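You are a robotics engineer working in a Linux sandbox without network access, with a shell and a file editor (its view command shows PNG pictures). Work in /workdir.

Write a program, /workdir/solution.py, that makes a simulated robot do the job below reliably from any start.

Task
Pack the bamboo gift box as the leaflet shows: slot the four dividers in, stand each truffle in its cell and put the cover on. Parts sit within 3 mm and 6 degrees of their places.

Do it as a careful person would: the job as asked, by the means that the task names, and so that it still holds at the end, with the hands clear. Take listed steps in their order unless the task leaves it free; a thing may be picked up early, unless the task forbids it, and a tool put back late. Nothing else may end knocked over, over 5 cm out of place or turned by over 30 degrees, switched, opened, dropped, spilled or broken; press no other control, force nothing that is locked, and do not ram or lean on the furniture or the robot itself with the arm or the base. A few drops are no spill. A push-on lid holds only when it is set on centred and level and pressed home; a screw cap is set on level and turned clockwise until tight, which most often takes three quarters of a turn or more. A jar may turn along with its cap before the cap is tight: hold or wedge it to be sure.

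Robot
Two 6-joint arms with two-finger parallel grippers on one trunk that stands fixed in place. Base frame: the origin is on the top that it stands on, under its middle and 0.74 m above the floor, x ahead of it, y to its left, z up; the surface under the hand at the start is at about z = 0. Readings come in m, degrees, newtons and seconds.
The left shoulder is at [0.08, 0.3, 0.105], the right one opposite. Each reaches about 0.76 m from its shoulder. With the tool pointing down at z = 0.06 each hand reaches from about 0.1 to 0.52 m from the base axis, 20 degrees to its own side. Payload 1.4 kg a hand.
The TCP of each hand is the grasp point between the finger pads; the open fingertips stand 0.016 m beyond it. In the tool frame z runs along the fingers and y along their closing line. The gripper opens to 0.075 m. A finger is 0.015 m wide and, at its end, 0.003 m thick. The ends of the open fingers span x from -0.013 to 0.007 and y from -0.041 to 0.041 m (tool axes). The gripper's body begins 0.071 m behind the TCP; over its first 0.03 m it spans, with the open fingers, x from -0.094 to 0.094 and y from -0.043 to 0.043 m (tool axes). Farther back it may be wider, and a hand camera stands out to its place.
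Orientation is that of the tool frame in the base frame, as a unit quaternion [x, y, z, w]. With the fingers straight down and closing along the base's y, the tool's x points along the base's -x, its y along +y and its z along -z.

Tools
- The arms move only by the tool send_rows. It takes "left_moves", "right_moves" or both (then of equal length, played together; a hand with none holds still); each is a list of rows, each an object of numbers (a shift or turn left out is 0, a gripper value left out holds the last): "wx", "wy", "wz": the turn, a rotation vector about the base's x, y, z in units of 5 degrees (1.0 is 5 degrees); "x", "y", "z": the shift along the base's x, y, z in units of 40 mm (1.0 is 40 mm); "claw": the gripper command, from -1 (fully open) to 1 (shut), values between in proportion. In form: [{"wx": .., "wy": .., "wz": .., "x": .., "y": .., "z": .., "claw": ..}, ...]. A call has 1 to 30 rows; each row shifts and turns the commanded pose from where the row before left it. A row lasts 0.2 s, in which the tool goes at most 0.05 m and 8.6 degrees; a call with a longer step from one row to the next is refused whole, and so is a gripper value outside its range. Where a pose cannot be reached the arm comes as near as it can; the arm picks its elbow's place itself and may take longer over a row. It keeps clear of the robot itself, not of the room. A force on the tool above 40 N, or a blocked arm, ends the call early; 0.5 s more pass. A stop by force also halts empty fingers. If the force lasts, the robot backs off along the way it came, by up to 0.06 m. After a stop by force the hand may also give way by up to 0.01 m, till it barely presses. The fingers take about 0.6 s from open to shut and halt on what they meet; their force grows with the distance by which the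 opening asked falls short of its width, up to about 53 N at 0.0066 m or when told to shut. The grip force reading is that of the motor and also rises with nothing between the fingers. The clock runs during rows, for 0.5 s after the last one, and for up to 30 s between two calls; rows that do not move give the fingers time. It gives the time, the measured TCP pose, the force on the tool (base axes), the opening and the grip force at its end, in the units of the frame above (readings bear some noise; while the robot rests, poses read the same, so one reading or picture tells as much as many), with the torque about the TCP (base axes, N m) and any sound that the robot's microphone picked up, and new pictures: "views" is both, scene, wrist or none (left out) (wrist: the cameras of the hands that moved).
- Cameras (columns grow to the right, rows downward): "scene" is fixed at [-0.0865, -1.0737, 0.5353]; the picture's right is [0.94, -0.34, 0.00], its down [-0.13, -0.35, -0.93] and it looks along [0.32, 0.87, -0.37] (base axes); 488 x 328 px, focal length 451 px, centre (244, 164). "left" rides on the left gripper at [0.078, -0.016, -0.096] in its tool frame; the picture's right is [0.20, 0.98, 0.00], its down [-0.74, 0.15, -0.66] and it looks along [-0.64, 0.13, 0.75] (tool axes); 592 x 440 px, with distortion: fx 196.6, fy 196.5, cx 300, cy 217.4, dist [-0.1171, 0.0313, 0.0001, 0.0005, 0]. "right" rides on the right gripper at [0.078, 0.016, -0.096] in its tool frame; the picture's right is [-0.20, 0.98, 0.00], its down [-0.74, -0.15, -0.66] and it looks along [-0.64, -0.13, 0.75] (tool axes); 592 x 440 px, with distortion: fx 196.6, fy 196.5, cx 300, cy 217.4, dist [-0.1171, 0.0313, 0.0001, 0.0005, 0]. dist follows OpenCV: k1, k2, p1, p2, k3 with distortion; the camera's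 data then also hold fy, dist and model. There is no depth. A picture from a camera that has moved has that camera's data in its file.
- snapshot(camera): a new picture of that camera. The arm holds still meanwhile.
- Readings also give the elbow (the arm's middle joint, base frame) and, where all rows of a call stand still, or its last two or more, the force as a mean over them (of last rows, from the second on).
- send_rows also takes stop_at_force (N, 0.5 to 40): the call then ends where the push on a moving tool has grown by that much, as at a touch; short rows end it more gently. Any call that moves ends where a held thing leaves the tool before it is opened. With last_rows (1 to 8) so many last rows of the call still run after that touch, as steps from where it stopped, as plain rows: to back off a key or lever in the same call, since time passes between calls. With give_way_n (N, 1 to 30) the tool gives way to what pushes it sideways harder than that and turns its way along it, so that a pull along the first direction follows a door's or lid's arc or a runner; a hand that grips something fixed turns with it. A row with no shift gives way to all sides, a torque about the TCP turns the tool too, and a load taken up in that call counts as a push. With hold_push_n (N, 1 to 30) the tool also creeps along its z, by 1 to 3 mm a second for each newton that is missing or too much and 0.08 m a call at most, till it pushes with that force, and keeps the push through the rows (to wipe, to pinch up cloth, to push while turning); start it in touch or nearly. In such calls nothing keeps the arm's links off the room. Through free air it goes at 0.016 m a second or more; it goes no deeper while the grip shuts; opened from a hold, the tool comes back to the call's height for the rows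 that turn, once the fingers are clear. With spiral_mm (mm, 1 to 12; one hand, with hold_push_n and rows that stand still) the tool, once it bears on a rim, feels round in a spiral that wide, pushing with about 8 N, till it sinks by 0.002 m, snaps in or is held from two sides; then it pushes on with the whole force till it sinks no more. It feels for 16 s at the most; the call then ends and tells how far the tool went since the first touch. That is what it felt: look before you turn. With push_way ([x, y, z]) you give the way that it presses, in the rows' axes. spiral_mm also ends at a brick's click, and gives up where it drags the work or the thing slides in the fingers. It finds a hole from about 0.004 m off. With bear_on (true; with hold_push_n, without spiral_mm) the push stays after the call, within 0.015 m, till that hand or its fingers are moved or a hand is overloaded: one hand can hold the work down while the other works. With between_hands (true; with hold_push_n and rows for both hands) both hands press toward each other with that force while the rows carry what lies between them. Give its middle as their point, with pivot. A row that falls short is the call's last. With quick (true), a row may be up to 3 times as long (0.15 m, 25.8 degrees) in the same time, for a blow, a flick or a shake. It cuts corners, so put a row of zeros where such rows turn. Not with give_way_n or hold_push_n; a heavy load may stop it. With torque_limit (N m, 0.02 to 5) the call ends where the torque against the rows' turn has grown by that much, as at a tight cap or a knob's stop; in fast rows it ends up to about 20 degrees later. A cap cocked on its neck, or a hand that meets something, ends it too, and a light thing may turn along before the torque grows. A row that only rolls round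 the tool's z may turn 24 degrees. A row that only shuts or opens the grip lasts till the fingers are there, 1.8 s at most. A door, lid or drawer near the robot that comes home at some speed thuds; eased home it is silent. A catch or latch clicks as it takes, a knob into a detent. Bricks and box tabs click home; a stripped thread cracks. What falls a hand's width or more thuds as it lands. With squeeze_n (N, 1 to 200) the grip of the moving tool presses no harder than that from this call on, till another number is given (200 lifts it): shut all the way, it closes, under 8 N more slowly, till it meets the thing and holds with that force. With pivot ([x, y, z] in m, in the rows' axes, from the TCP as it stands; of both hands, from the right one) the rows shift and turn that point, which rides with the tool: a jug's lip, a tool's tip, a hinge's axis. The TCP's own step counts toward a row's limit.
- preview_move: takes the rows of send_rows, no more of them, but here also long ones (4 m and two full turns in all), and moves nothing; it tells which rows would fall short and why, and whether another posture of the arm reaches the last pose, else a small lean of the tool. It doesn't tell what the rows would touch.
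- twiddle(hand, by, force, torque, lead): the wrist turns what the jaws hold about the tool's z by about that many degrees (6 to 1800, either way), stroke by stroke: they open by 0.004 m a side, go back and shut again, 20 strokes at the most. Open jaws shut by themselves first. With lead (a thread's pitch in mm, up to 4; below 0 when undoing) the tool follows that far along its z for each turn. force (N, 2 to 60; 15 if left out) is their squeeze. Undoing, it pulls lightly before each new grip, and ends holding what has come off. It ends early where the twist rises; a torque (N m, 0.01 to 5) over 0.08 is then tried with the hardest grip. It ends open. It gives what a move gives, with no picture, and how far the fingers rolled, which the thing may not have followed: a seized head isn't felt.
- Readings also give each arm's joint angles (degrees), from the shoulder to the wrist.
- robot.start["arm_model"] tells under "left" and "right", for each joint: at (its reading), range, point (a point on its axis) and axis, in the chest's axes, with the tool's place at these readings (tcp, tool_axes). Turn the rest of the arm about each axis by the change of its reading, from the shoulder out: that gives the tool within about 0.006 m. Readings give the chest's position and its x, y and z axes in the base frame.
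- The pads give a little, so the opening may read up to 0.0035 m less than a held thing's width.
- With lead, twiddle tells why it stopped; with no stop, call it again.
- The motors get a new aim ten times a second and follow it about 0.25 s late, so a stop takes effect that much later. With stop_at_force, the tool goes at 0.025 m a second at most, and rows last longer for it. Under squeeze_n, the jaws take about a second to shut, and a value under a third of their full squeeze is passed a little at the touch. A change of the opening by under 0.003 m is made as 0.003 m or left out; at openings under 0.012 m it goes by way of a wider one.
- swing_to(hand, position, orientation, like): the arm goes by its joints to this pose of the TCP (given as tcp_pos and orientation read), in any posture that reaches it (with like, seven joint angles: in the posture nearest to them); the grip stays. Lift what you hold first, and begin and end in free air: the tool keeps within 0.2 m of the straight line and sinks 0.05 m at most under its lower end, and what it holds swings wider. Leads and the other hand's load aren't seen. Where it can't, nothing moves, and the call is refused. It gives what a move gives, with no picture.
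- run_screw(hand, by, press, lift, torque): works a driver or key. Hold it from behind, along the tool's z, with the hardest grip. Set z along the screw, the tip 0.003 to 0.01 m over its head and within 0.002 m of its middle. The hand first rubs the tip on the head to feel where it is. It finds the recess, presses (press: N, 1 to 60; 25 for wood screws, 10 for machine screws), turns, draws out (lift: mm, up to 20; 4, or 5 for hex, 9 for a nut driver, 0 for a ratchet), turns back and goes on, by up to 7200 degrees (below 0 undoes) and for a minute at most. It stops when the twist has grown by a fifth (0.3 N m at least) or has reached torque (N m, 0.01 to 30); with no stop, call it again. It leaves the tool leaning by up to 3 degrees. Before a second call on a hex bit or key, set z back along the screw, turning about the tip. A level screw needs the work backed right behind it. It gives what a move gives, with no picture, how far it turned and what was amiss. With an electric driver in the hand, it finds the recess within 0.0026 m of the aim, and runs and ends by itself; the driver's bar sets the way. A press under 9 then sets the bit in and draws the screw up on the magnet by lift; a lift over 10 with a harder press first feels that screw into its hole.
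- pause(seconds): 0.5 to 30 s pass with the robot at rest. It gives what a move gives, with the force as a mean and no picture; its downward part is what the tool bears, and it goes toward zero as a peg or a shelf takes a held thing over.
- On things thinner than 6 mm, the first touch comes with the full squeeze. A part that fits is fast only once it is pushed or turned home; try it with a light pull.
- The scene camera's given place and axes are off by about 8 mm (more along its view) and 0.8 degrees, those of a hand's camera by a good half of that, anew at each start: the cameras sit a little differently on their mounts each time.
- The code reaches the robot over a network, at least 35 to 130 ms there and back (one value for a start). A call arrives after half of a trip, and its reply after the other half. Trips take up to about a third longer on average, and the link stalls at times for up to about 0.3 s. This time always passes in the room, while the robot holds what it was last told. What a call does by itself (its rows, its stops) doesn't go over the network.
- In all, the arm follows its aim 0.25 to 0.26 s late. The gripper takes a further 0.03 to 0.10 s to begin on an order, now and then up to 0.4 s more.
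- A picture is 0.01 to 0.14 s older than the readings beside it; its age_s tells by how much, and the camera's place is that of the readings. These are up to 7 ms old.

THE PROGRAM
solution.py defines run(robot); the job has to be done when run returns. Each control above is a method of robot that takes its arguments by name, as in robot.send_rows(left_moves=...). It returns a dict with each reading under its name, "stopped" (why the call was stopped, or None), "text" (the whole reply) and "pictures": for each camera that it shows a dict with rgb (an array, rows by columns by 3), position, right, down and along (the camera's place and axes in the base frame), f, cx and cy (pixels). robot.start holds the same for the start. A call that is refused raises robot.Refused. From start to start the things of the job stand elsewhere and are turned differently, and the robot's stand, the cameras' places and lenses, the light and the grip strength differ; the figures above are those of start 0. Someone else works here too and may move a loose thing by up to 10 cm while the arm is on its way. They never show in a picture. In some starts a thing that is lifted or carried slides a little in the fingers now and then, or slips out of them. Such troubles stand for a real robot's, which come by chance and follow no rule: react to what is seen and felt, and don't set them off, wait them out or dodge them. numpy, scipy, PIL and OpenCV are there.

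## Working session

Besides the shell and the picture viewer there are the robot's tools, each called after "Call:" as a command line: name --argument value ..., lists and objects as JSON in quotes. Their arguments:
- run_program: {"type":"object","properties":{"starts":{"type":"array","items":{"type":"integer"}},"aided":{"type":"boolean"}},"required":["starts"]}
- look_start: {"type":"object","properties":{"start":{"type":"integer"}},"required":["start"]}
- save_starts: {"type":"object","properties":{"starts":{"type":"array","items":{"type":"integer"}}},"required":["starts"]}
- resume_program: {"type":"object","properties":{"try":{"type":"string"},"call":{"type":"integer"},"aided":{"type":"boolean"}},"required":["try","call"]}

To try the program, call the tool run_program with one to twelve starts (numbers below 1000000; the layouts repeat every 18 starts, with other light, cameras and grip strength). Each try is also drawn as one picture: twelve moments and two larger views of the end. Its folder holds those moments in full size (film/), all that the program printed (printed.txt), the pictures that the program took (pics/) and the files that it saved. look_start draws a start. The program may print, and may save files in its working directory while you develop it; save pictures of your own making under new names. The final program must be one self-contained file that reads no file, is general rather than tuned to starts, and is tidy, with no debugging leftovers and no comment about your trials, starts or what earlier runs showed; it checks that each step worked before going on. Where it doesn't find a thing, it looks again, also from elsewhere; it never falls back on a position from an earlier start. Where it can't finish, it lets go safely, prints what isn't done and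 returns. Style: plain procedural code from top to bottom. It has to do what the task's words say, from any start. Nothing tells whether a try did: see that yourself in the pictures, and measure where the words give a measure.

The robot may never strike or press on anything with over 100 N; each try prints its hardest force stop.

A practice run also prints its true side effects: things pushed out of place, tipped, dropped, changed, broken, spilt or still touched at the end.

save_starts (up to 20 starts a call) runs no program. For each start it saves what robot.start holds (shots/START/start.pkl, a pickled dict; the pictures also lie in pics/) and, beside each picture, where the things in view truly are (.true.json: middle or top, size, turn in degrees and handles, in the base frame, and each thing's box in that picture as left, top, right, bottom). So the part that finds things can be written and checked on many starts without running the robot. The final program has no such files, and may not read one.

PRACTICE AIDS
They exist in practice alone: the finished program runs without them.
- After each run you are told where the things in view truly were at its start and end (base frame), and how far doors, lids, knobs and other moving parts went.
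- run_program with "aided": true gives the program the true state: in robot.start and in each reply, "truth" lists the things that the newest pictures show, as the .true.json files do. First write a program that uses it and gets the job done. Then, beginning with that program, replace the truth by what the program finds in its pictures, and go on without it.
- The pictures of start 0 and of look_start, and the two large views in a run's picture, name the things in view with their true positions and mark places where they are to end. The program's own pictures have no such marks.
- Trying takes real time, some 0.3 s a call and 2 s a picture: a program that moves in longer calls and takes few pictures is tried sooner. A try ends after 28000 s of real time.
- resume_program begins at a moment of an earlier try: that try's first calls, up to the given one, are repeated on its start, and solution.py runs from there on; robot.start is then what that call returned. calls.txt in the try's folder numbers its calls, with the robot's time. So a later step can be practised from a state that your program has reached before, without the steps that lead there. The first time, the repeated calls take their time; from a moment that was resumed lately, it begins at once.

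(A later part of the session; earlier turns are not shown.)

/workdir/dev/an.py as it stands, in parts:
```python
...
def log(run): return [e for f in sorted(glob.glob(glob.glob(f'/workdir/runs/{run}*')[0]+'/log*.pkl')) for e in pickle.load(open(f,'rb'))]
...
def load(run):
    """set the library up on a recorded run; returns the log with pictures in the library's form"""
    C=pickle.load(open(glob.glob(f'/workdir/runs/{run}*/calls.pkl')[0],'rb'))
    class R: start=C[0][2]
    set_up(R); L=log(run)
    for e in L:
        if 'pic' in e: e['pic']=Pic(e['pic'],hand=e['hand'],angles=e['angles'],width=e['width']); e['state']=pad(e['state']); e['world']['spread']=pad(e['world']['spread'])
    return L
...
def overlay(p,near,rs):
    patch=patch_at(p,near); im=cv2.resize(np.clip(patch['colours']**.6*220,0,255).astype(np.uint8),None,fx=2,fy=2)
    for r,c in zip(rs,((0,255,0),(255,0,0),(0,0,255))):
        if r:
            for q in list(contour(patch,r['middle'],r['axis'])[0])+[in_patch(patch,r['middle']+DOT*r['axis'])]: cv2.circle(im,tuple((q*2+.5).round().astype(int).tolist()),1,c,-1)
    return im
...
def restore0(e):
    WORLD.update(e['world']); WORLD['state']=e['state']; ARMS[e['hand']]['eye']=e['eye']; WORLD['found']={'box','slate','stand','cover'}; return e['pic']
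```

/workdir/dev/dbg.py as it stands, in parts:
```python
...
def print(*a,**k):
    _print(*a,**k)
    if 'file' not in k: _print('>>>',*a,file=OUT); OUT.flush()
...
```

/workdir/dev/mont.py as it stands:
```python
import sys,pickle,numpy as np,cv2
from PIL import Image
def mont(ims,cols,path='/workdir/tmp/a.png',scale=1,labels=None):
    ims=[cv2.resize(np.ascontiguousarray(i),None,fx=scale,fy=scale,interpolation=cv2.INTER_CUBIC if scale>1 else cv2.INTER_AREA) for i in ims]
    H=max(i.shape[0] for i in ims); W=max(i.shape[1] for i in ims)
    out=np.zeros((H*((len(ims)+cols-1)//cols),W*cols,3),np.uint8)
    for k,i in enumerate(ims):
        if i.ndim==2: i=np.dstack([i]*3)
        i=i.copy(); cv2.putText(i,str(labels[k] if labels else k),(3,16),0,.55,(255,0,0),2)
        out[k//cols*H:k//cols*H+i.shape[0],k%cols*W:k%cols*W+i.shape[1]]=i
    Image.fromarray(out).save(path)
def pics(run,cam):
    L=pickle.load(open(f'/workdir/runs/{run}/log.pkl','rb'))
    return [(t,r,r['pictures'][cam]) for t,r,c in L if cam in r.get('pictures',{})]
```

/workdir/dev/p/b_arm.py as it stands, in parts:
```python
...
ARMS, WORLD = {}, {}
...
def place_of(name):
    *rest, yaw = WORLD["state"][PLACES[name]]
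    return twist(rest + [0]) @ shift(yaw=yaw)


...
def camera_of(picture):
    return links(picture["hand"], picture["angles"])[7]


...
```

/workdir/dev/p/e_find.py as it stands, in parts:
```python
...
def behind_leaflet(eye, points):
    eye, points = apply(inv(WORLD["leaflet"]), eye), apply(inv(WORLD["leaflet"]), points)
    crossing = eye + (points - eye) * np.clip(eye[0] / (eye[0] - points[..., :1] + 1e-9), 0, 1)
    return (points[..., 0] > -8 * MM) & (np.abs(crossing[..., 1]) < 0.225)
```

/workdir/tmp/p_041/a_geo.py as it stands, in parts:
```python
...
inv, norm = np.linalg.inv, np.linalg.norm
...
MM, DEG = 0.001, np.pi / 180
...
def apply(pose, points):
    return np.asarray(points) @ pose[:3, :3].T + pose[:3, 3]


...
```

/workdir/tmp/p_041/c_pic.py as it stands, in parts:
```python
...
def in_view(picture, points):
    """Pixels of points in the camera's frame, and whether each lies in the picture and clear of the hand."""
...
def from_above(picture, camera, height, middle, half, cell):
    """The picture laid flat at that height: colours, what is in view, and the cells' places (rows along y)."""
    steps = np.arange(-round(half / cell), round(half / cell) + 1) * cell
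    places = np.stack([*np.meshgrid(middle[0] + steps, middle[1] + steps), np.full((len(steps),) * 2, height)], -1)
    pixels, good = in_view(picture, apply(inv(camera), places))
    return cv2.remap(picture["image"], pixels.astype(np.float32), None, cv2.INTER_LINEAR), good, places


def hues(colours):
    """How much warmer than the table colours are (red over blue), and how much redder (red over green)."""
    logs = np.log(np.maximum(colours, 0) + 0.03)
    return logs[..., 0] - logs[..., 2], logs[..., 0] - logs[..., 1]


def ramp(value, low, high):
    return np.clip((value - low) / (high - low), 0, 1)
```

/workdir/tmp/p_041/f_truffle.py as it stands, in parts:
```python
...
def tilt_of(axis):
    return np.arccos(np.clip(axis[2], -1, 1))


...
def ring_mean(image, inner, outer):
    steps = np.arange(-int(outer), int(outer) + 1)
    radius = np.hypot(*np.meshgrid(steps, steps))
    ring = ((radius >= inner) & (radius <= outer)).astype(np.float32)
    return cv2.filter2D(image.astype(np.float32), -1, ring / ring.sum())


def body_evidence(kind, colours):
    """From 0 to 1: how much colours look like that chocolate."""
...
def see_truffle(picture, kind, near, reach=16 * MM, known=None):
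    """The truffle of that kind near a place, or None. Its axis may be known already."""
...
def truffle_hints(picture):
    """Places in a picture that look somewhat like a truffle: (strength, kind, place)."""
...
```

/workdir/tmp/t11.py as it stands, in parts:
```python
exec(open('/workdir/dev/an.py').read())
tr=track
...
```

Call:
run_program --starts '[20,21,18,26]' --aided true

```text
start 20: the program ran to its end; ended at 2256 s after 1882 calls; force stops 0; side effects: none; picture: runs/045_start20/film.png
truly, at the start (base frame, m): bamboo gift box middle [0.253, 0.01, 0.013], turned -162.0 degrees; notched divider middle [0.239, 0.218, 0.021], turned -89.0 degrees; notched divider middle [0.275, 0.219, 0.021], turned -89.0 degrees; notched divider middle [0.311, 0.22, 0.021], turned -89.0 degrees; notched divider middle [0.347, 0.221, 0.021], turned -89.0 degrees; dark chocolate truffle middle [0.142, -0.233, 0.014], turned -42.0 degrees; dark chocolate truffle middle [0.334, -0.264, 0.02], turned 66.0 degrees; dark chocolate truffle middle [0.262, -0.326, 0.017], turned 124.0 degrees; dark chocolate truffle middle [0.142, -0.293, 0.014], turned 25.0 degrees; white chocolate truffle middle [0.415, -0.195, 0.02], turned 169.0 degrees; white chocolate truffle middle [0.488, -0.22, 0.014], turned 118.0 degrees; white chocolate truffle middle [0.203, -0.269, 0.014], turned 88.0 degrees; white chocolate truffle middle [0.445, 0.07, 0.014], turned 163.0 degrees; pink chocolate truffle middle [0.44, 0.021, 0.014], turned 107.0 degrees; clear box cover middle [0.567, 0.283, 0.03], turned 81.0 degrees; slate board middle [0.333, -0.22, 0.003], turned -90.0 degrees
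truly, at the end (base frame, m): bamboo gift box middle [0.26, 0.002, 0.013], turned -163.0 degrees; notched divider middle [0.267, -0.021, 0.017], turned 17.0 degrees; notched divider middle [0.252, 0.026, 0.017], turned 17.0 degrees; notched divider middle [0.283, 0.009, 0.017], turned -73.0 degrees; notched divider middle [0.236, -0.005, 0.017], turned -73.0 degrees; dark chocolate truffle middle [0.293, 0.064, 0.022], turned -33.0 degrees; dark chocolate truffle middle [0.321, -0.031, 0.022], turned 61.0 degrees; dark chocolate truffle middle [0.227, -0.058, 0.022], turned 15.0 degrees; dark chocolate truffle middle [0.199, 0.035, 0.022], turned 72.0 degrees; white chocolate truffle middle [0.245, 0.05, 0.022], turned 152.0 degrees; white chocolate truffle middle [0.273, -0.045, 0.022], turned 16.0 degrees; white chocolate truffle middle [0.212, -0.013, 0.022], turned 105.0 degrees; white chocolate truffle middle [0.305, 0.018, 0.022], turned -57.0 degrees; pink chocolate truffle middle [0.261, 0.001, 0.022], turned -40.0 degrees; clear box cover middle [0.26, 0.001, 0.038], turned 17.0 degrees; divider stand middle [0.297, 0.219, 0.01], turned -88.0 degrees
INJECT drop [333.  33.]
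Starting a step afresh, as the truffle isn't between the fingers
Starting a step afresh, as the truffle isn't between the fingers
INJECT drop [235. -18.]
Starting a step afresh, as the truffle isn't between the fingers
Starting a step afresh, as the truffle isn't between the fingers
Starting a step afresh, as the truffle isn't between the fingers
Starting a step afresh, as the cover isn't between the fingers
INJECT drop [363. 237.]
Starting a step afresh, as the cover isn't between the fingers
INJECT drop [351.  88.]
Starting a step afresh, as the cover isn't between the fingers
Starting a step afresh, as the cover lay across the box
Starting a step afresh, as the truffle isn't between the fingers
Starting a step afresh, as the truffle isn't between the fingers
Starting a step afresh, as the left hand met something
The box is packed.
done 4 9 home calls 1883 pics 443 cpu 246

start 21: the program ran to its end; ended at 3048 s after 2142 calls; force stops 0; side effects: none; picture: runs/045_start21/film.png
truly, at the start (base frame, m): bamboo gift box middle [0.354, -0.019, 0.013], turned -89.0 degrees; notched divider middle [0.231, 0.199, 0.021], turned -98.0 degrees; notched divider middle [0.267, 0.194, 0.021], turned -98.0 degrees; notched divider middle [0.302, 0.189, 0.021], turned -98.0 degrees; notched divider middle [0.338, 0.184, 0.021], turned -98.0 degrees; dark chocolate truffle middle [0.47, -0.234, 0.014], turned 48.0 degrees; dark chocolate truffle middle [0.189, 0.033, 0.014], turned 21.0 degrees; dark chocolate truffle middle [0.328, -0.381, 0.013], turned -160.0 degrees; dark chocolate truffle middle [0.282, -0.313, 0.02], turned 46.0 degrees; white chocolate truffle middle [0.125, 0.029, 0.014], turned -109.0 degrees; white chocolate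 truffle middle [0.16, -0.295, 0.014], turned 8.0 degrees; white chocolate truffle middle [0.409, -0.409, 0.014], turned 22.0 degrees; white chocolate truffle middle [0.199, -0.142, 0.014], turned 12.0 degrees; pink chocolate truffle middle [0.281, -0.257, 0.02], turned -131.0 degrees; clear box cover middle [0.569, 0.282, 0.03], turned -57.0 degrees; slate board middle [0.333, -0.27, 0.003], turned -90.0 degrees
truly, at the end (base frame, m): bamboo gift box middle [0.355, -0.018, 0.013], turned -89.0 degrees; notched divider middle [0.355, -0.043, 0.017], turned 1.0 degrees; notched divider middle [0.354, 0.006, 0.017], turned 1.0 degrees; notched divider middle [0.379, -0.018, 0.017], turned -89.0 degrees; notched divider middle [0.33, -0.019, 0.017], turned -89.0 degrees; dark chocolate truffle middle [0.405, -0.067, 0.022], turned 6.0 degrees; dark chocolate truffle middle [0.403, 0.032, 0.022], turned 81.0 degrees; dark chocolate truffle middle [0.308, -0.069, 0.022], turned -14.0 degrees; dark chocolate truffle middle [0.305, 0.028, 0.022], turned 47.0 degrees; white chocolate truffle middle [0.404, -0.017, 0.022], turned -74.0 degrees; white chocolate truffle middle [0.306, -0.019, 0.022], turned 131.0 degrees; white chocolate truffle middle [0.183, -0.053, 0.012], turned 69.0 degrees; white chocolate truffle middle [0.355, -0.068, 0.022], turned -32.0 degrees; pink chocolate truffle middle [0.355, -0.018, 0.022], turned -29.0 degrees; clear box cover middle [0.569, 0.282, 0.03], turned -57.0 degrees; slate board middle [0.333, -0.27, 0.003], turned -90.0 degrees
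INJECT drop [361. -70.]
Starting a step afresh, as the truffle isn't between the fingers
Starting a step afresh, as the right hand met something
Starting a step afresh, as the right hand met something
Starting a step afresh, as a white truffle has moved
Starting a step afresh, as a white truffle has moved
Starting a step afresh, as the right hand met something
Starting a step afresh, as the truffle isn't between the fingers
Starting a step afresh, as the truffle isn't between the fingers
Starting a step afresh, as a white truffle isn't where it was
INJECT drop [287. -68.]
Starting a step afresh, as the truffle isn't between the fingers
Starting a step afresh, as a white truffle isn't where it was
Starting a step afresh, as no more truffles are to be found
Starting a step afresh, as no more truffles are to be found
Starting a step afresh, as a white truffle has moved
Starting a step afresh, as no more truffles are to be found
Starting a step afresh, as a white truffle isn't where it was
Starting a step afresh, as a white truffle isn't where it was
Starting a step afresh, as a white truffle isn't where it was
Starting a step afresh, as a white truffle isn't where it was
Starting a step afresh, as a white truffle isn't where it was
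Starting a step afresh, as a white truffle isn't where it was
Starting a step afresh, as no more truffles are to be found
Starting a step afresh, as a white truffle isn't where it was
Starting a step afresh, as no more truffles are to be found
Starting a step afresh, as no more truffles are to be found
Starting a step afresh, as a white truffle isn't where it was
Starting a step afresh, as no more truffles are to be found
Starting a step afresh, as no more truffles are to be found
Starting a step afresh, as a white truffle isn't to be seen in its cell
Starting a step afresh, as no more truffles are to be found
Starting a step afresh, as a white truffle isn't where it was
Giving up, as a step has failed too often
Not done: 0 of the dividers, 1 of the truffles and the cover.
done 4 8 off calls 2143 pics 727 cpu 501

start 18: the program ran to its end; ended at 1655 s after 1336 calls; force stops 0; side effects: none; picture: runs/045_start18/film.png
truly, at the start (base frame, m): bamboo gift box middle [0.339, 0.043, 0.013], turned -87.0 degrees; notched divider middle [0.166, 0.251, 0.021], turned -73.0 degrees; notched divider middle [0.2, 0.262, 0.021], turned -73.0 degrees; notched divider middle [0.234, 0.273, 0.021], turned -73.0 degrees; notched divider middle [0.269, 0.283, 0.021], turned -73.0 degrees; dark chocolate truffle middle [0.204, -0.243, 0.017], turned -31.0 degrees; dark chocolate truffle middle [0.464, -0.185, 0.014], turned 113.0 degrees; dark chocolate truffle middle [0.234, -0.354, 0.014], turned -91.0 degrees; dark chocolate truffle middle [0.335, -0.145, 0.02], turned 39.0 degrees; white chocolate truffle middle [0.479, 0.048, 0.014], turned 141.0 degrees; white chocolate truffle middle [0.128, 0.104, 0.014], turned 115.0 degrees; white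 chocolate truffle middle [0.465, -0.251, 0.014], turned -39.0 degrees; white chocolate truffle middle [0.491, -0.315, 0.014], turned 110.0 degrees; pink chocolate truffle middle [0.075, -0.068, 0.014], turned -19.0 degrees; clear box cover middle [0.594, 0.335, 0.03], turned 100.0 degrees; slate board middle [0.315, -0.168, 0.003], turned -95.0 degrees
truly, at the end (base frame, m): bamboo gift box middle [0.339, 0.046, 0.013], turned -88.0 degrees; notched divider middle [0.34, 0.022, 0.017], turned 2.0 degrees; notched divider middle [0.339, 0.071, 0.017], turned 2.0 degrees; notched divider middle [0.315, 0.046, 0.017], turned -88.0 degrees; notched divider middle [0.364, 0.048, 0.017], turned -88.0 degrees; dark chocolate truffle middle [0.39, -0.002, 0.022], turned -161.0 degrees; dark chocolate truffle middle [0.387, 0.098, 0.022], turned 47.0 degrees; dark chocolate truffle middle [0.293, -0.005, 0.022], turned 132.0 degrees; dark chocolate truffle middle [0.289, 0.094, 0.022], turned 105.0 degrees; white chocolate truffle middle [0.389, 0.047, 0.022], turned 158.0 degrees; white chocolate truffle middle [0.337, 0.095, 0.022], turned -168.0 degrees; white chocolate truffle middle [0.292, 0.043, 0.022], turned 8.0 degrees; white chocolate truffle middle [0.34, -0.003, 0.022], turned -159.0 degrees; pink chocolate truffle middle [0.339, 0.045, 0.022], turned -153.0 degrees; clear box cover middle [0.339, 0.046, 0.038], turned 1.0 degrees; divider stand middle [0.22, 0.268, 0.01], turned -73.0 degrees
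INJECT drop [407.  56.]
Starting a step afresh, as the truffle isn't between the fingers
INJECT drop [292. 123.]
Starting a step afresh, as the truffle isn't between the fingers
INJECT drop [356. 289.]
Starting a step afresh, as the cover isn't between the fingers
INJECT drop [399. 106.]
Starting a step afresh, as the cover isn't between the fingers
Starting a step afresh, as the cover lay across the box
The box is packed.
done 4 9 home calls 1337 pics 348 cpu 168

start 26: the program ran to its end; ended at 1797 s after 1417 calls; force stops 0; side effects: none; picture: runs/045_start26/film.png
truly, at the start (base frame, m): bamboo gift box middle [0.324, 0.184, 0.013], turned -93.0 degrees; notched divider middle [0.193, 0.364, 0.021], turned -80.0 degrees; notched divider middle [0.228, 0.37, 0.021], turned -80.0 degrees; notched divider middle [0.264, 0.377, 0.021], turned -80.0 degrees; notched divider middle [0.299, 0.383, 0.021], turned -80.0 degrees; dark chocolate truffle middle [0.23, -0.032, 0.017], turned -6.0 degrees; dark chocolate truffle middle [0.453, 0.286, 0.014], turned 138.0 degrees; dark chocolate truffle middle [0.493, 0.136, 0.014], turned 154.0 degrees; dark chocolate truffle middle [0.375, -0.234, 0.014], turned -136.0 degrees; white chocolate truffle middle [0.153, 0.128, 0.014], turned 34.0 degrees; white chocolate truffle middle [0.18, 0.051, 0.014], turned -129.0 degrees; white chocolate truffle middle [0.497, -0.072, 0.014], turned -101.0 degrees; white chocolate truffle middle [0.186, -0.131, 0.014], turned -164.0 degrees; pink chocolate truffle middle [0.318, -0.141, 0.02], turned -21.0 degrees; clear box cover middle [0.513, 0.432, 0.03], turned -12.0 degrees; divider stand middle [0.246, 0.373, 0.01], turned -80.0 degrees
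truly, at the end (base frame, m): bamboo gift box middle [0.324, 0.184, 0.013], turned -93.0 degrees; notched divider middle [0.323, 0.16, 0.017], turned 177.0 degrees; notched divider middle [0.325, 0.209, 0.017], turned 177.0 degrees; notched divider middle [0.299, 0.186, 0.017], turned 87.0 degrees; notched divider middle [0.348, 0.183, 0.017], turned 87.0 degrees; dark chocolate truffle middle [0.369, 0.134, 0.022], turned 58.0 degrees; dark chocolate truffle middle [0.375, 0.231, 0.022], turned 133.0 degrees; dark chocolate truffle middle [0.278, 0.236, 0.022], turned 61.0 degrees; dark chocolate truffle middle [0.272, 0.139, 0.022], turned -113.0 degrees; white chocolate truffle middle [0.326, 0.234, 0.022], turned 86.0 degrees; white chocolate truffle middle [0.374, 0.182, 0.022], turned -73.0 degrees; white chocolate truffle middle [0.275, 0.187, 0.022], turned -53.0 degrees; white chocolate truffle middle [0.32, 0.136, 0.022], turned -2.0 degrees; pink chocolate truffle middle [0.324, 0.185, 0.022], turned 33.0 degrees; clear box cover middle [0.324, 0.183, 0.038], turned -93.0 degrees; divider stand middle [0.245, 0.373, 0.01], turned -79.0 degrees
INJECT drop [331. 157.]
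Starting a step afresh, as the truffle isn't between the fingers
INJECT drop [333. 198.]
Starting a step afresh, as the truffle isn't between the fingers
Starting a step afresh, as a white truffle has moved
Starting a step afresh, as a white truffle has moved
Starting a step afresh, as a white truffle has moved
Starting a step afresh, as the truffle isn't between the fingers
Starting a step afresh, as a white truffle has moved
INJECT drop [348. 394.]
Starting a step afresh, as the cover isn't between the fingers
INJECT drop [351. 228.]
Starting a step afresh, as the cover isn't between the fingers
Starting a step afresh, as the cover lay across the box
The box is packed.
done 4 9 home calls 1418 pics 396 cpu 206
```

```bash
cd /workdir; python dev/score.py 045; cat > tmp/t12.py <<'EOF'
exec(open('/workdir/dev/an.py').read())
L=load('045_start21'); last=None
for k,e in enumerate(L):
    T=[t for t in e['truth'] or [] if 'white' in t['name'] and t['centre'][2]<.0135 or 'white' in t['name'] and t['tilt']>40]
    s=[(t['centre'],t['tilt'],t['yaw']) for t in T]
    if s and s!=last and (last is None or len(s)!=len(last) or norm(np.subtract(s[0][0],last[0][0]))>.01): print(k,e['tag'],s); last=s
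EOF
python tmp/t12.py; grep -E "inspect white|>>>|see_again white" runs/045_start21/trace.txt | tail -60 | cut -c1-120
```

```text
045_start18 worst [2.4 1.5 1.3] n 9 releases 12 asides 5 gripmax 2.9 hold 1.1 3.5 Fmax 12 OOR 0 None 0 lowsup 18 x5 8
045_start20 worst [2.5 1.4 1.3] n 9 releases 14 asides 2 gripmax 4.2 hold 0.9 3.4 Fmax 18 OOR 0 None 5 lowsup 15 x5 12
045_start21 worst [2.1 2.1 1.6] n 9 releases 12 asides 3 gripmax 3.4 hold 1.0 3.7 Fmax 18 OOR 0 None 11 lowsup 0 x5 4
045_start26 worst [2.  1.7 1.5] n 9 releases 13 asides 2 gripmax 2.8 hold 0.8 3.3 Fmax 10 OOR 0 None 5 lowsup 7 x5 8
60 locate<set_in_cell<g [([0.365, -0.058, 0.025], 65, 117.0)]
228 look_about<set_aside<put_truffle [([0.203, -0.052, 0.045], 94, 67.0)]
229 look_about<look_at<inspect [([0.202, -0.049, 0.012], 85, 58.0)]
275 locate<set_in_cell<g [([0.183, -0.053, 0.012], 85, 69.0)]
>>> INJECT drop [287. -68.]
>>> Starting a step afresh, as the truffle isn't between the fingers
   inspect white pic312 [ 207.4 -142.1   14. ] d[-0.7 -0.1 -0. ] tilt 0 s1.40
   see_again white pic313 [ 207.6 -142.2   14. ] d[ 0.2 -0.1  0. ] tilt 0 s1.46
   see_again white pic314 [ 208.3 -142.    14. ] d[0.7 0.1 0. ] tilt 0 s1.39
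   see_again white pic315 [ 208.9 -142.1   14. ] d[ 0.6 -0.   0. ] tilt 0 s1.37
   see_again white pic316 [ 208.8 -142.1   14. ] d[-0.1  0.  -0. ] tilt 0 s1.53
   inspect white pic322 [133.3  29.9  14. ] d[-1.2  1.3  0. ] tilt 0 s1.59
   inspect white pic340 [133.4  28.3  14. ] d[ 0.1 -1.5  0. ] tilt 0 s1.58
   see_again white pic341 [133.4  28.4  14. ] d[-0.   0.1  0. ] tilt 0 s1.70
   see_again white pic342 [133.7  28.3  14. ] d[ 0.3 -0.1  0. ] tilt 0 s1.57
   see_again white pic343 [133.8  28.2  14. ] d[ 0.1 -0.1  0. ] tilt 0 s1.33
   see_again white pic344 [133.6  28.3  14. ] d[-0.2  0.1 -0. ] tilt 0 s1.41
   inspect white pic351 [360.1  28.1  22. ] d[-0.  -0.2  0. ] tilt 0 s2.06
   see_again white pic352 [360.7  28.5  22. ] d[-0.1  0.   0. ] tilt 0 s2.01
   see_again white pic353 [361.  29.  22.] d[ 0.1 -0.2 -0. ] tilt 0 s1.95
   see_again white pic354 [361.3  29.   22. ] d[ 0.2 -0.4 -0. ] tilt 0 s1.82
   see_again white pic355 [361.3  29.7  22. ] d[0.3 0.1 0. ] tilt 0 s1.70
   inspect white pic387 [536.  -87.8  13. ] d[-0.1 -3.8 -0. ] tilt 134 s0.93
>>> Starting a step afresh, as a white truffle isn't where it was
>>> Starting a step afresh, as no more truffles are to be found
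>>> Starting a step afresh, as no more truffles are to be found
   inspect white pic433 [365.3  38.   21. ] d[ -6.7 -19.5   8. ] tilt 67 s1.34
   see_again white pic434 [374.4  10.3  21. ] d[  8.7 -27.7  -0. ] tilt 67 s1.11
   see_again white pic435 [364.4  29.   21.7] d[-1.2 -9.2  0.7] tilt 67 s1.05
>>> Starting a step afresh, as a white truffle has moved
>>> Starting a step afresh, as no more truffles are to be found
   inspect white pic466 [ 561.1 -279.7   13. ] d[ -7.1 -10.5  -0. ] tilt 89 s0.93
>>> Starting a step afresh, as a white truffle isn't where it was
   inspect white pic482 [536.3 -88.3  13. ] d[-0.3 -5.3  0. ] tilt 134 s0.98
>>> Starting a step afresh, as a white truffle isn't where it was
   inspect white pic498 [ 561.3 -279.7   13. ] d[-7.7 -9.8  0. ] tilt 88 s0.95
>>> Starting a step afresh, as a white truffle isn't where it was
   inspect white pic514 None
>>> Starting a step afresh, as a white truffle isn't where it was
   inspect white pic530 None
>>> Starting a step afresh, as a white truffle isn't where it was
   inspect white pic546 [ 577.4 -279.6   13. ] d[ 8.6 -9.9  0. ] tilt 90 s0.96
>>> Starting a step afresh, as a white truffle isn't where it was
>>> Starting a step afresh, as no more truffles are to be found
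   inspect white pic577 [ 562.9 -279.3   13. ] d[-5.5 -8.7 -0.1] tilt 88 s0.96
>>> Starting a step afresh, as a white truffle isn't where it was
>>> Starting a step afresh, as no more truffles are to be found
>>> Starting a step afresh, as no more truffles are to be found
   inspect white pic623 None
>>> Starting a step afresh, as a white truffle isn't where it was
>>> Starting a step afresh, as no more truffles are to be found
>>> Starting a step afresh, as no more truffles are to be found
   inspect white pic669 [363.   30.5  22. ] d[ -6.8 -25.4   9. ] tilt 0 s2.04
   see_again white pic670 [364.  30.  22.] d[ 0.3 -0.3 -0. ] tilt 0 s2.05
   see_again white pic671 [363.9  30.   22. ] d[ 0.1 -0.3 -0. ] tilt 0 s2.03
   see_again white pic672 [364.1  30.   22. ] d[ 0.2 -0.4 -0. ] tilt 0 s1.86
   see_again white pic673 [363.4  30.3  22. ] d[ 0.2 -0.2  0. ] tilt 0 s1.66
>>> Starting a step afresh, as a white truffle isn't to be seen in its cell
>>> Starting a step afresh, as no more truffles are to be found
   inspect white pic726 [ 563.4 -278.7   12.9] d[-4.8 -9.1 -0.1] tilt 89 s0.99
>>> Starting a step afresh, as a white truffle isn't where it was
>>> Giving up, as a step has failed too often
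>>> Not done: 0 of the dividers, 1 of the truffles and the cover.
>>> done 4 8 off calls 2143 pics 727 cpu 501
```

```bash
cd /workdir; awk '/pic229/{f=1} /pic282/{f=0} f' runs/045_start21/trace.txt | grep -vE 'track n|swing|close_in|rise |grip' | cut -c1-160 | head -40; cat > tmp/t13.py <<'EOF'
exec(open('/workdir/dev/an.py').read())
L=load('045_start21'); ims=[]
for k in list(range(388,434))+[229,230]:
    e=L[k]; p=restore0(e); P=np.array([.193,-.053,.013]) if k>300 else np.array([.212,-.049,.013])
    q=apply(inv(camera_of(p)),P[None])
    if in_view(p,q)[1][0] and norm(q)<.36:
        r=see_truffle(p,'white',P); H=[(round(float(h[0]),2),round(norm(h[2]-P)*1e3)) for h in truffle_hints(p) if h[1]=='white' and norm(h[2]-P)<.03]
        print(k,e['hand'],round(norm(q),2),r and (r['middle']*1e3,round(tilt_of(r['axis'])/DEG),round(float(r['score']),2)),H); ims.append(overlay(p,P,[r]))
while len(ims)%5: ims.append(ims[0]*0)
cv2.imwrite('/workdir/tmp/m.png',np.vstack([np.hstack(ims[i:i+5]) for i in range(0,len(ims),5)])[...,::-1])
EOF
python tmp/t13.py
```

```text
   inspect white pic229 [209.8 -48.9  13. ] d[-0.2  1.1 -1. ] tilt 89 s1.09
>>> Starting a step afresh, as a white truffle isn't where it was
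   inspect white pic245 [ 168.4 -296.3   14. ] d[-0.1 -0.1 -0. ] tilt 0 s1.27
t1234.3 c920 pick_truffle right x1 to [ 167.1 -295.6   74.5] miss [-0.3  0.5  0.7 -0.2 -0.4  0.1] F[0.3, -0.4, 0.5] w40.8/0.1  
   see_again white pic246 [ 168.9 -297.    14. ] d[ 0.6 -0.7  0. ] tilt 0 s1.44
t1235.7 c922 pick_truffle right x1 to [ 167.6 -296.2   62.5] miss [ 0.8 -0.2 -0.3  0.1  0.1 -0.1] F[0.7, -0.6, 1.0] w40.8/0.0  
   see_again white pic247 [ 169.2 -297.2   14. ] d[ 0.2 -0.2  0. ] tilt 0 s1.45
t1237.4 c924 pick_truffle right x1 to [ 167.9 -296.5   45. ] miss [-0.1  0.2 -0.1  0.1  0.1 -0.2] F[0.3, 0.1, 1.3] w40.8/0.0  
   see_again white pic248 [ 169.4 -297.4   14. ] d[ 0.2 -0.1  0. ] tilt 0 s1.44
t1239.0 c926 pick_truffle right x1 to [ 168.1 -296.6   27.5] miss [ 0.1 -0.6  0.1  0.  -0.1  0.2] F[0.1, -0.6, 1.2] w40.8/0.0  
   see_again white pic249 [ 169.6 -297.6   14. ] d[ 0.3 -0.3 -0. ] tilt 0 s1.58
t1243.2 c930 pick_truffle right x1 to [ 168.5 -296.3   62. ] miss [-1.   0.7 -0.2  0.   0.   0.1] F[0.2, 0.6, -2.7] w25.3/2.1  
t1258.3 c942 set_in_cell right x1 to [315.  -21.1  31.7] miss [ 0.3  1.7  0.4 -0.2  0.1  0. ] F[-4.0, -4.1, 1.7] w25.3/1.8  
t1262.5 c948 set_in_cell right x1 to [313.9 -21.3  31.7] miss [ 0.5  1.6  1.1 -0.1  0.1 -0.2] F[0.8, 0.5, 0.1] w25.3/2.1  
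   release right (-1, 0) tool-goal [0.9 0.3 1.6] allowed 1.4 xaxis [-0. -1.  0.] true [ 1.  -2.2  1. ] tilt 0
t1265.4 c951 set_in_cell right x1 to [313.9 -20.7  59.3] miss [-1.2 -0.2 -1.1 -0.  -0.   0. ] F[0.6, 1.4, -2.3] w31.2/0.1  
   see_in_cell white pic258 [316.3 -21.   22. ] d[ 1.6 -1.7 -0. ] tilt 0 s2.09
   in_cell (-1, 0) pic258 off 2.4 [ 1.6 -1.8 -0. ] true [ 1.  -2.2  0. ] tilt 0
   inspect white pic259 [316.8 -21.2  22. ] d[0. 0. 0.] tilt 0 s2.09
t1275.9 c961 pick_truffle right x1 to [315.3 -21.2  75.5] miss [-0.6  0.3 -0.8  0.2 -0.2 -0.1] F[4.5, 5.5, 0.8] w31.2/0.0  
   see_again white pic260 [316.5 -21.   22. ] d[-0.2 -0.1 -0. ] tilt 0 s2.04
t1277.5 c963 pick_truffle right x1 to [315.2 -21.   63.5] miss [ 0.4  0.7  0.4 -0.1 -0.  -0.1] F[1.4, 1.9, 1.1] w31.2/0.1  
   see_again white pic261 [315.9 -20.5  22. ] d[-0.2 -0.  -0. ] tilt 0 s2.04
t1280.0 c966 pick_truffle right x2 to [314.6 -20.5  49.5] miss [ 0.3  0.6  0.5 -0.2  0.1  0.1] F[1.4, 1.6, 1.2] w31.2/0.1  
   see_again white pic262 [315.4 -20.3  22. ] d[-0.2  0.1 -0. ] tilt 0 s1.98
t1281.6 c968 pick_truffle right x1 to [314.  -20.4  35.5] miss [ 0.5  0.7  1.1  0.1 -0.  -0. ] F[-0.3, -0.3, 2.1] w31.2/0.1  
   see_again white pic263 [315.5 -20.4  22. ] d[-0.2 -0.1 -0. ] tilt 0 s1.79
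t1290.3 c976 pick_truffle right x1 to [314.  -18.8  63.2] miss [-1.3  0.  -2.7  0.4 -0.6 -0. ] F[0.5, 0.5, -2.7] w25.1/2.0  
t1299.4 c986 set_in_cell right x1 to [314.4 -18.6  34.8] miss [ 0.9 -0.2  0.1  0.   0.2  0.1] F[1.6, 2.7, 2.6] w25.1/2.7  
   release right (-1, 0) tool-goal [-0.2  0.7  0. ] allowed 1.2 xaxis [-0. -1. -0.] true [-0.  -0.1  0. ] tilt 0
t1302.1 c989 set_in_cell right x1 to [314.4 -18.2  62.6] miss [-1.4  0.3 -1.   0.2 -0.4 -0.2] F[-0.8, 0.1, -1.6] w31.0/0.1  
   see_in_cell white pic269 [315.5 -18.8  22. ] d[ 0.6  0.5 -0. ] tilt 0 s2.10
   in_cell (-1, 0) pic269 off 0.7 [ 0.6  0.5 -0. ] true [-0.  -0.1  0. ] tilt 0
   inspect pink pic270 [ 290.5 -258.4   20. ] d[-0.1 -0.2  0. ] tilt 0 s1.84
t1313.0 c999 pick_truffle right x1 to [ 289.  -258.8   80.5] miss [ 0.7 -0.1  0.7  0.1  0.   0.2] F[-0.4, 0.1, 1.8] w41.1/0.1  
   see_again pink pic271 [ 290.6 -258.1   20. ] d[0.1 0.3 0. ] tilt 0 s2.10
t1315.6 c1002 pick_truffle right x2 to [ 289.1 -258.5   68.5] miss [ 0.   0.4 -0.3  0.2  0.  -0.1] F[2.0, 0.5, 2.0] w41.1/0.0  
   see_again pink pic272 [ 290.6 -258.1   20. ] d[0. 0. 0.] tilt 0 s2.10
t1317.4 c1004 pick_truffle right x1 to [ 289.2 -258.4   51. ] miss [ 0.1  0.5  0.1 -0.1  0.2  0.1] F[0.4, 0.2, 1.5] w41.1/0.1  
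   see_again pink pic273 [ 290.8 -257.8   20. ] d[ 0.1  0.3 -0. ] tilt 0 s2.10
390 left 0.24 (array([192.3, -53.5,  13. ]), 89, 1.16) []
392 left 0.35 (array([189.8, -51.4,  13. ]), 83, 1.11) []
398 right 0.27 (array([192. , -54.3,  13. ]), 81, 0.91) []
399 right 0.28 (array([188.8, -52.8,  13. ]), 93, 0.9) []
405 left 0.22 (array([192.6, -54.2,  13. ]), 88, 1.14) []
407 left 0.34 (array([189.2, -51.9,  13. ]), 83, 1.11) []
414 right 0.28 (array([188.9, -54.1,  13. ]), 91, 0.95) []
420 left 0.26 (array([192.9, -53.4,  13. ]), 89, 0.99) []
421 left 0.33 (array([190.1, -52.2,  13. ]), 108, 0.96) []
429 right 0.29 (array([190.3, -53.9,  13. ]), 105, 0.87) []
229 right 0.19 (array([209.6, -49.6,  13. ]), 89, 1.09) []
```

View /workdir/tmp/m.png

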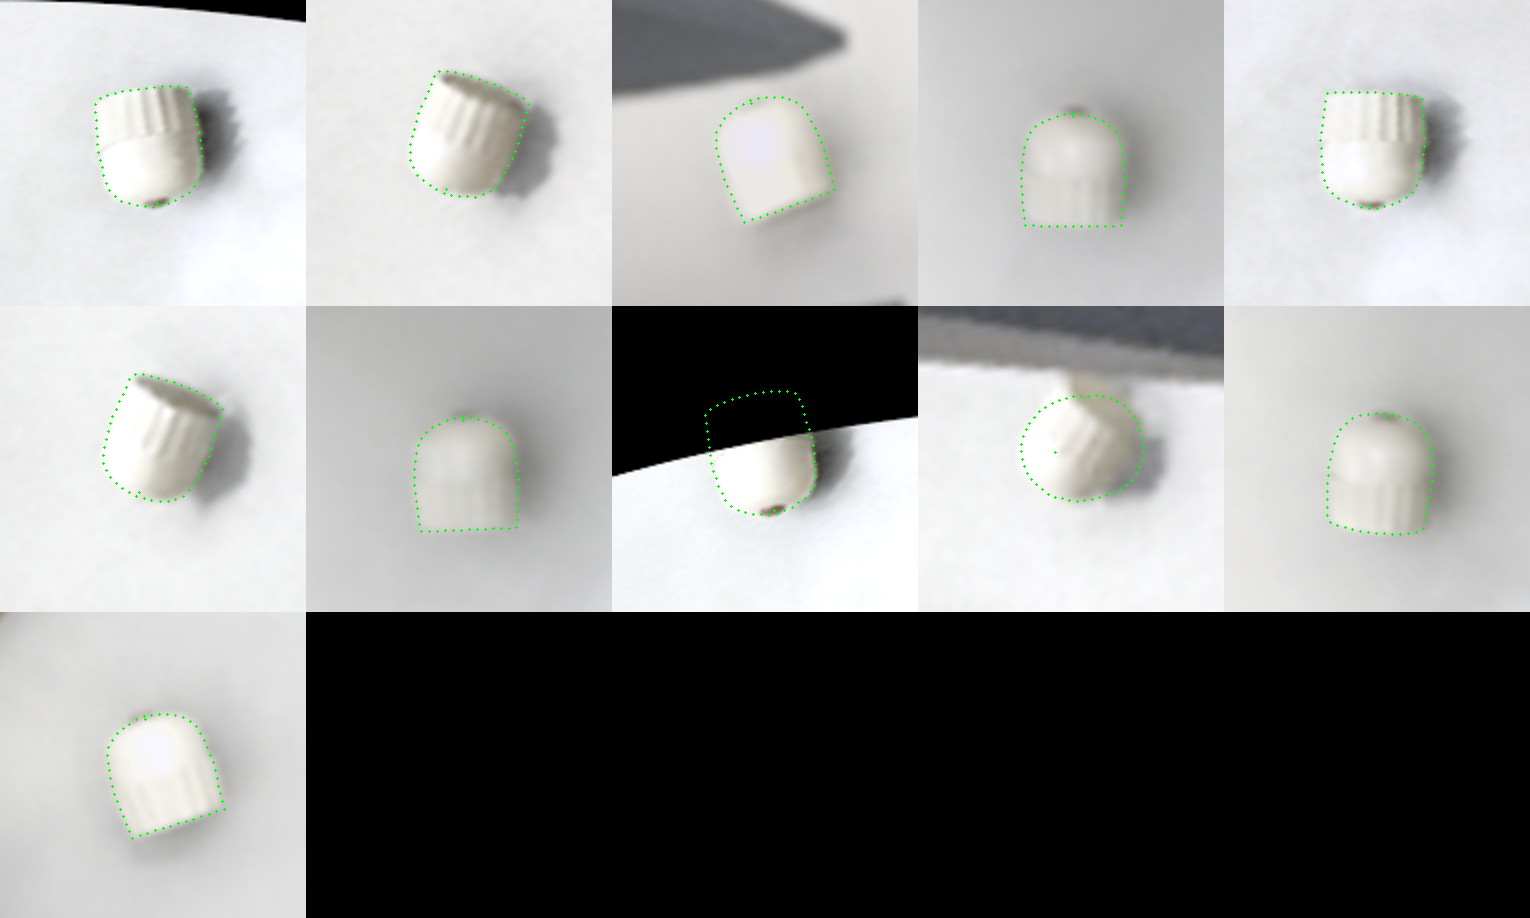

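```bash
cd /workdir; cat > tmp/t14.py <<'EOF'
exec(open('/workdir/dev/an.py').read())
def pale(picture):
    camera=camera_of(picture)
    colours, good, places = from_above(picture, camera, 16 * MM, camera[:2, 3], 0.3, 1.5 * MM)
    distance = norm(places - camera[:3, 3], axis=-1)
    good &= (distance < 0.38) & ~behind_leaflet(camera[:3, 3], places)
    good &= (norm(places[..., :2], axis=-1) > 0.06) & (places[..., 0] > 0.02)
    good &= np.abs(apply(inv(place_of("cover")), places)[..., :2]).max(-1) > 0.095
    good &= np.abs(apply(inv(place_of("stand")), places)[..., :2]).max(-1) > 0.078
    body=body_evidence('white',colours)*good
    tone=np.log(colours.mean(2)+.03)+K*hues(colours)[0]
    w=(body>.2)*1.
    m=lambda a,b: ring_mean(tone*w,a,b)/(ring_mean(w,a,b)+1e-3)
    s=(m(0,6)-m(11,15))*ramp(ring_mean(w,0,6),.8,.95)*ramp(ring_mean(w,9,15),.5,.8)
    peaks=(s==cv2.dilate(s,np.ones((17,17))))&(s>.03)
    return s[peaks],places[peaks]
for K in (1,3,5):
  for run,ks in (('045_start21',range(388,434)),('043_start25',range(14)),('043_start30',range(14)),('044_start19',range(14)),('044_start24',range(14)),('045_start18',range(14)),('045_start26',range(14))):
    L=load(run); pos=[];neg=[]; ref=L[max(ks)+2]
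    W=np.array([[.192,-.053,.016]] if ks[0] else [o['middle'] for o in ref['world']['loose'] if o['kind']=='white'])
    for k in ks:
        restore0(ref); ARMS[L[k]['hand']]['eye']=[e for e in L if e['hand']==L[k]['hand']][-1]['eye']
        for s,P in zip(*pale(L[k]['pic'])): (pos if norm((W-P)[:,:2],axis=1).min()<.012 else neg).append(s)
    print(K,run,len(pos),(np.percentile(pos,(10,50,90))*100),'neg',len(neg),np.sort(neg)[::-1][[0,2,5,10,20]]*100 if len(neg)>20 else np.sort(neg)[::-1][:5]*100)
EOF
python tmp/t14.py
```

```text
1 045_start21 10 [16.7 27.1 29.5] neg 596 [46.7 33.5 23.  21.5 16.9]
1 043_start25 20 [ 9.1 24.  33.6] neg 236 [25.3 20.1 17.3 14.6 12.4]
1 043_start30 14 [ 9.  14.5 28.1] neg 235 [31.8 22.8 16.  14.6 13.3]
1 044_start19 11 [14.3 24.9 29.3] neg 242 [19.6 17.7 15.6 14.  12.2]
1 044_start24 8 [13.6 26.2 30.6] neg 178 [16.9 15.7 15.2 14.7 12. ]
1 045_start18 11 [20.9 25.5 30.4] neg 179 [27.3 19.4 16.6 13.6 10.8]
1 045_start26 15 [13.  24.5 32.6] neg 186 [23.  15.5 14.  12.9 11.7]
3 045_start21 11 [19.5 27.  35.3] neg 638 [22.6 20.2 18.  17.3 14.2]
3 043_start25 21 [ 7.7 18.9 27.5] neg 271 [28.1 23.9 19.1 14.4 12.2]
3 043_start30 10 [ 9.  16.3 35.5] neg 264 [48.1 24.4 19.6 16.9 14.4]
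3 044_start19 11 [14.  21.9 32.4] neg 288 [22.3 17.1 15.3 14.7 11. ]
3 044_start24 9 [14.9 26.5 32. ] neg 216 [38.1 16.2 15.3 14.2 11.4]
3 045_start18 11 [19.5 27.9 33.8] neg 223 [45.2 18.  16.2 13.  11.1]
3 045_start26 14 [17.9 28.2 37.9] neg 205 [24.1 18.5 13.2 12.7 11. ]
5 045_start21 7 [37.3 43.2 45.5] neg 880 [52.9 40.1 23.7 21.9 18.7]
5 043_start25 16 [11.8 27.1 50. ] neg 358 [44.8 34.6 25.5 16.8 13.4]
5 043_start30 8 [20.9 42.6 49.6] neg 334 [99.4 56.8 30.7 24.6 21. ]
5 044_start19 10 [25.9 37.9 43.2] neg 378 [39.1 32.  19.4 15.2 12.8]
5 044_start24 9 [18.4 28.8 40.4] neg 346 [77.4 35.8 16.3 14.8 12.2]
5 045_start18 10 [28.6 31.5 44.8] neg 356 [65.  40.1 22.4 17.2 12.3]
5 045_start26 12 [24.4 36.7 46.9] neg 296 [46.3 35.4 30.  16.1 11.9]
```

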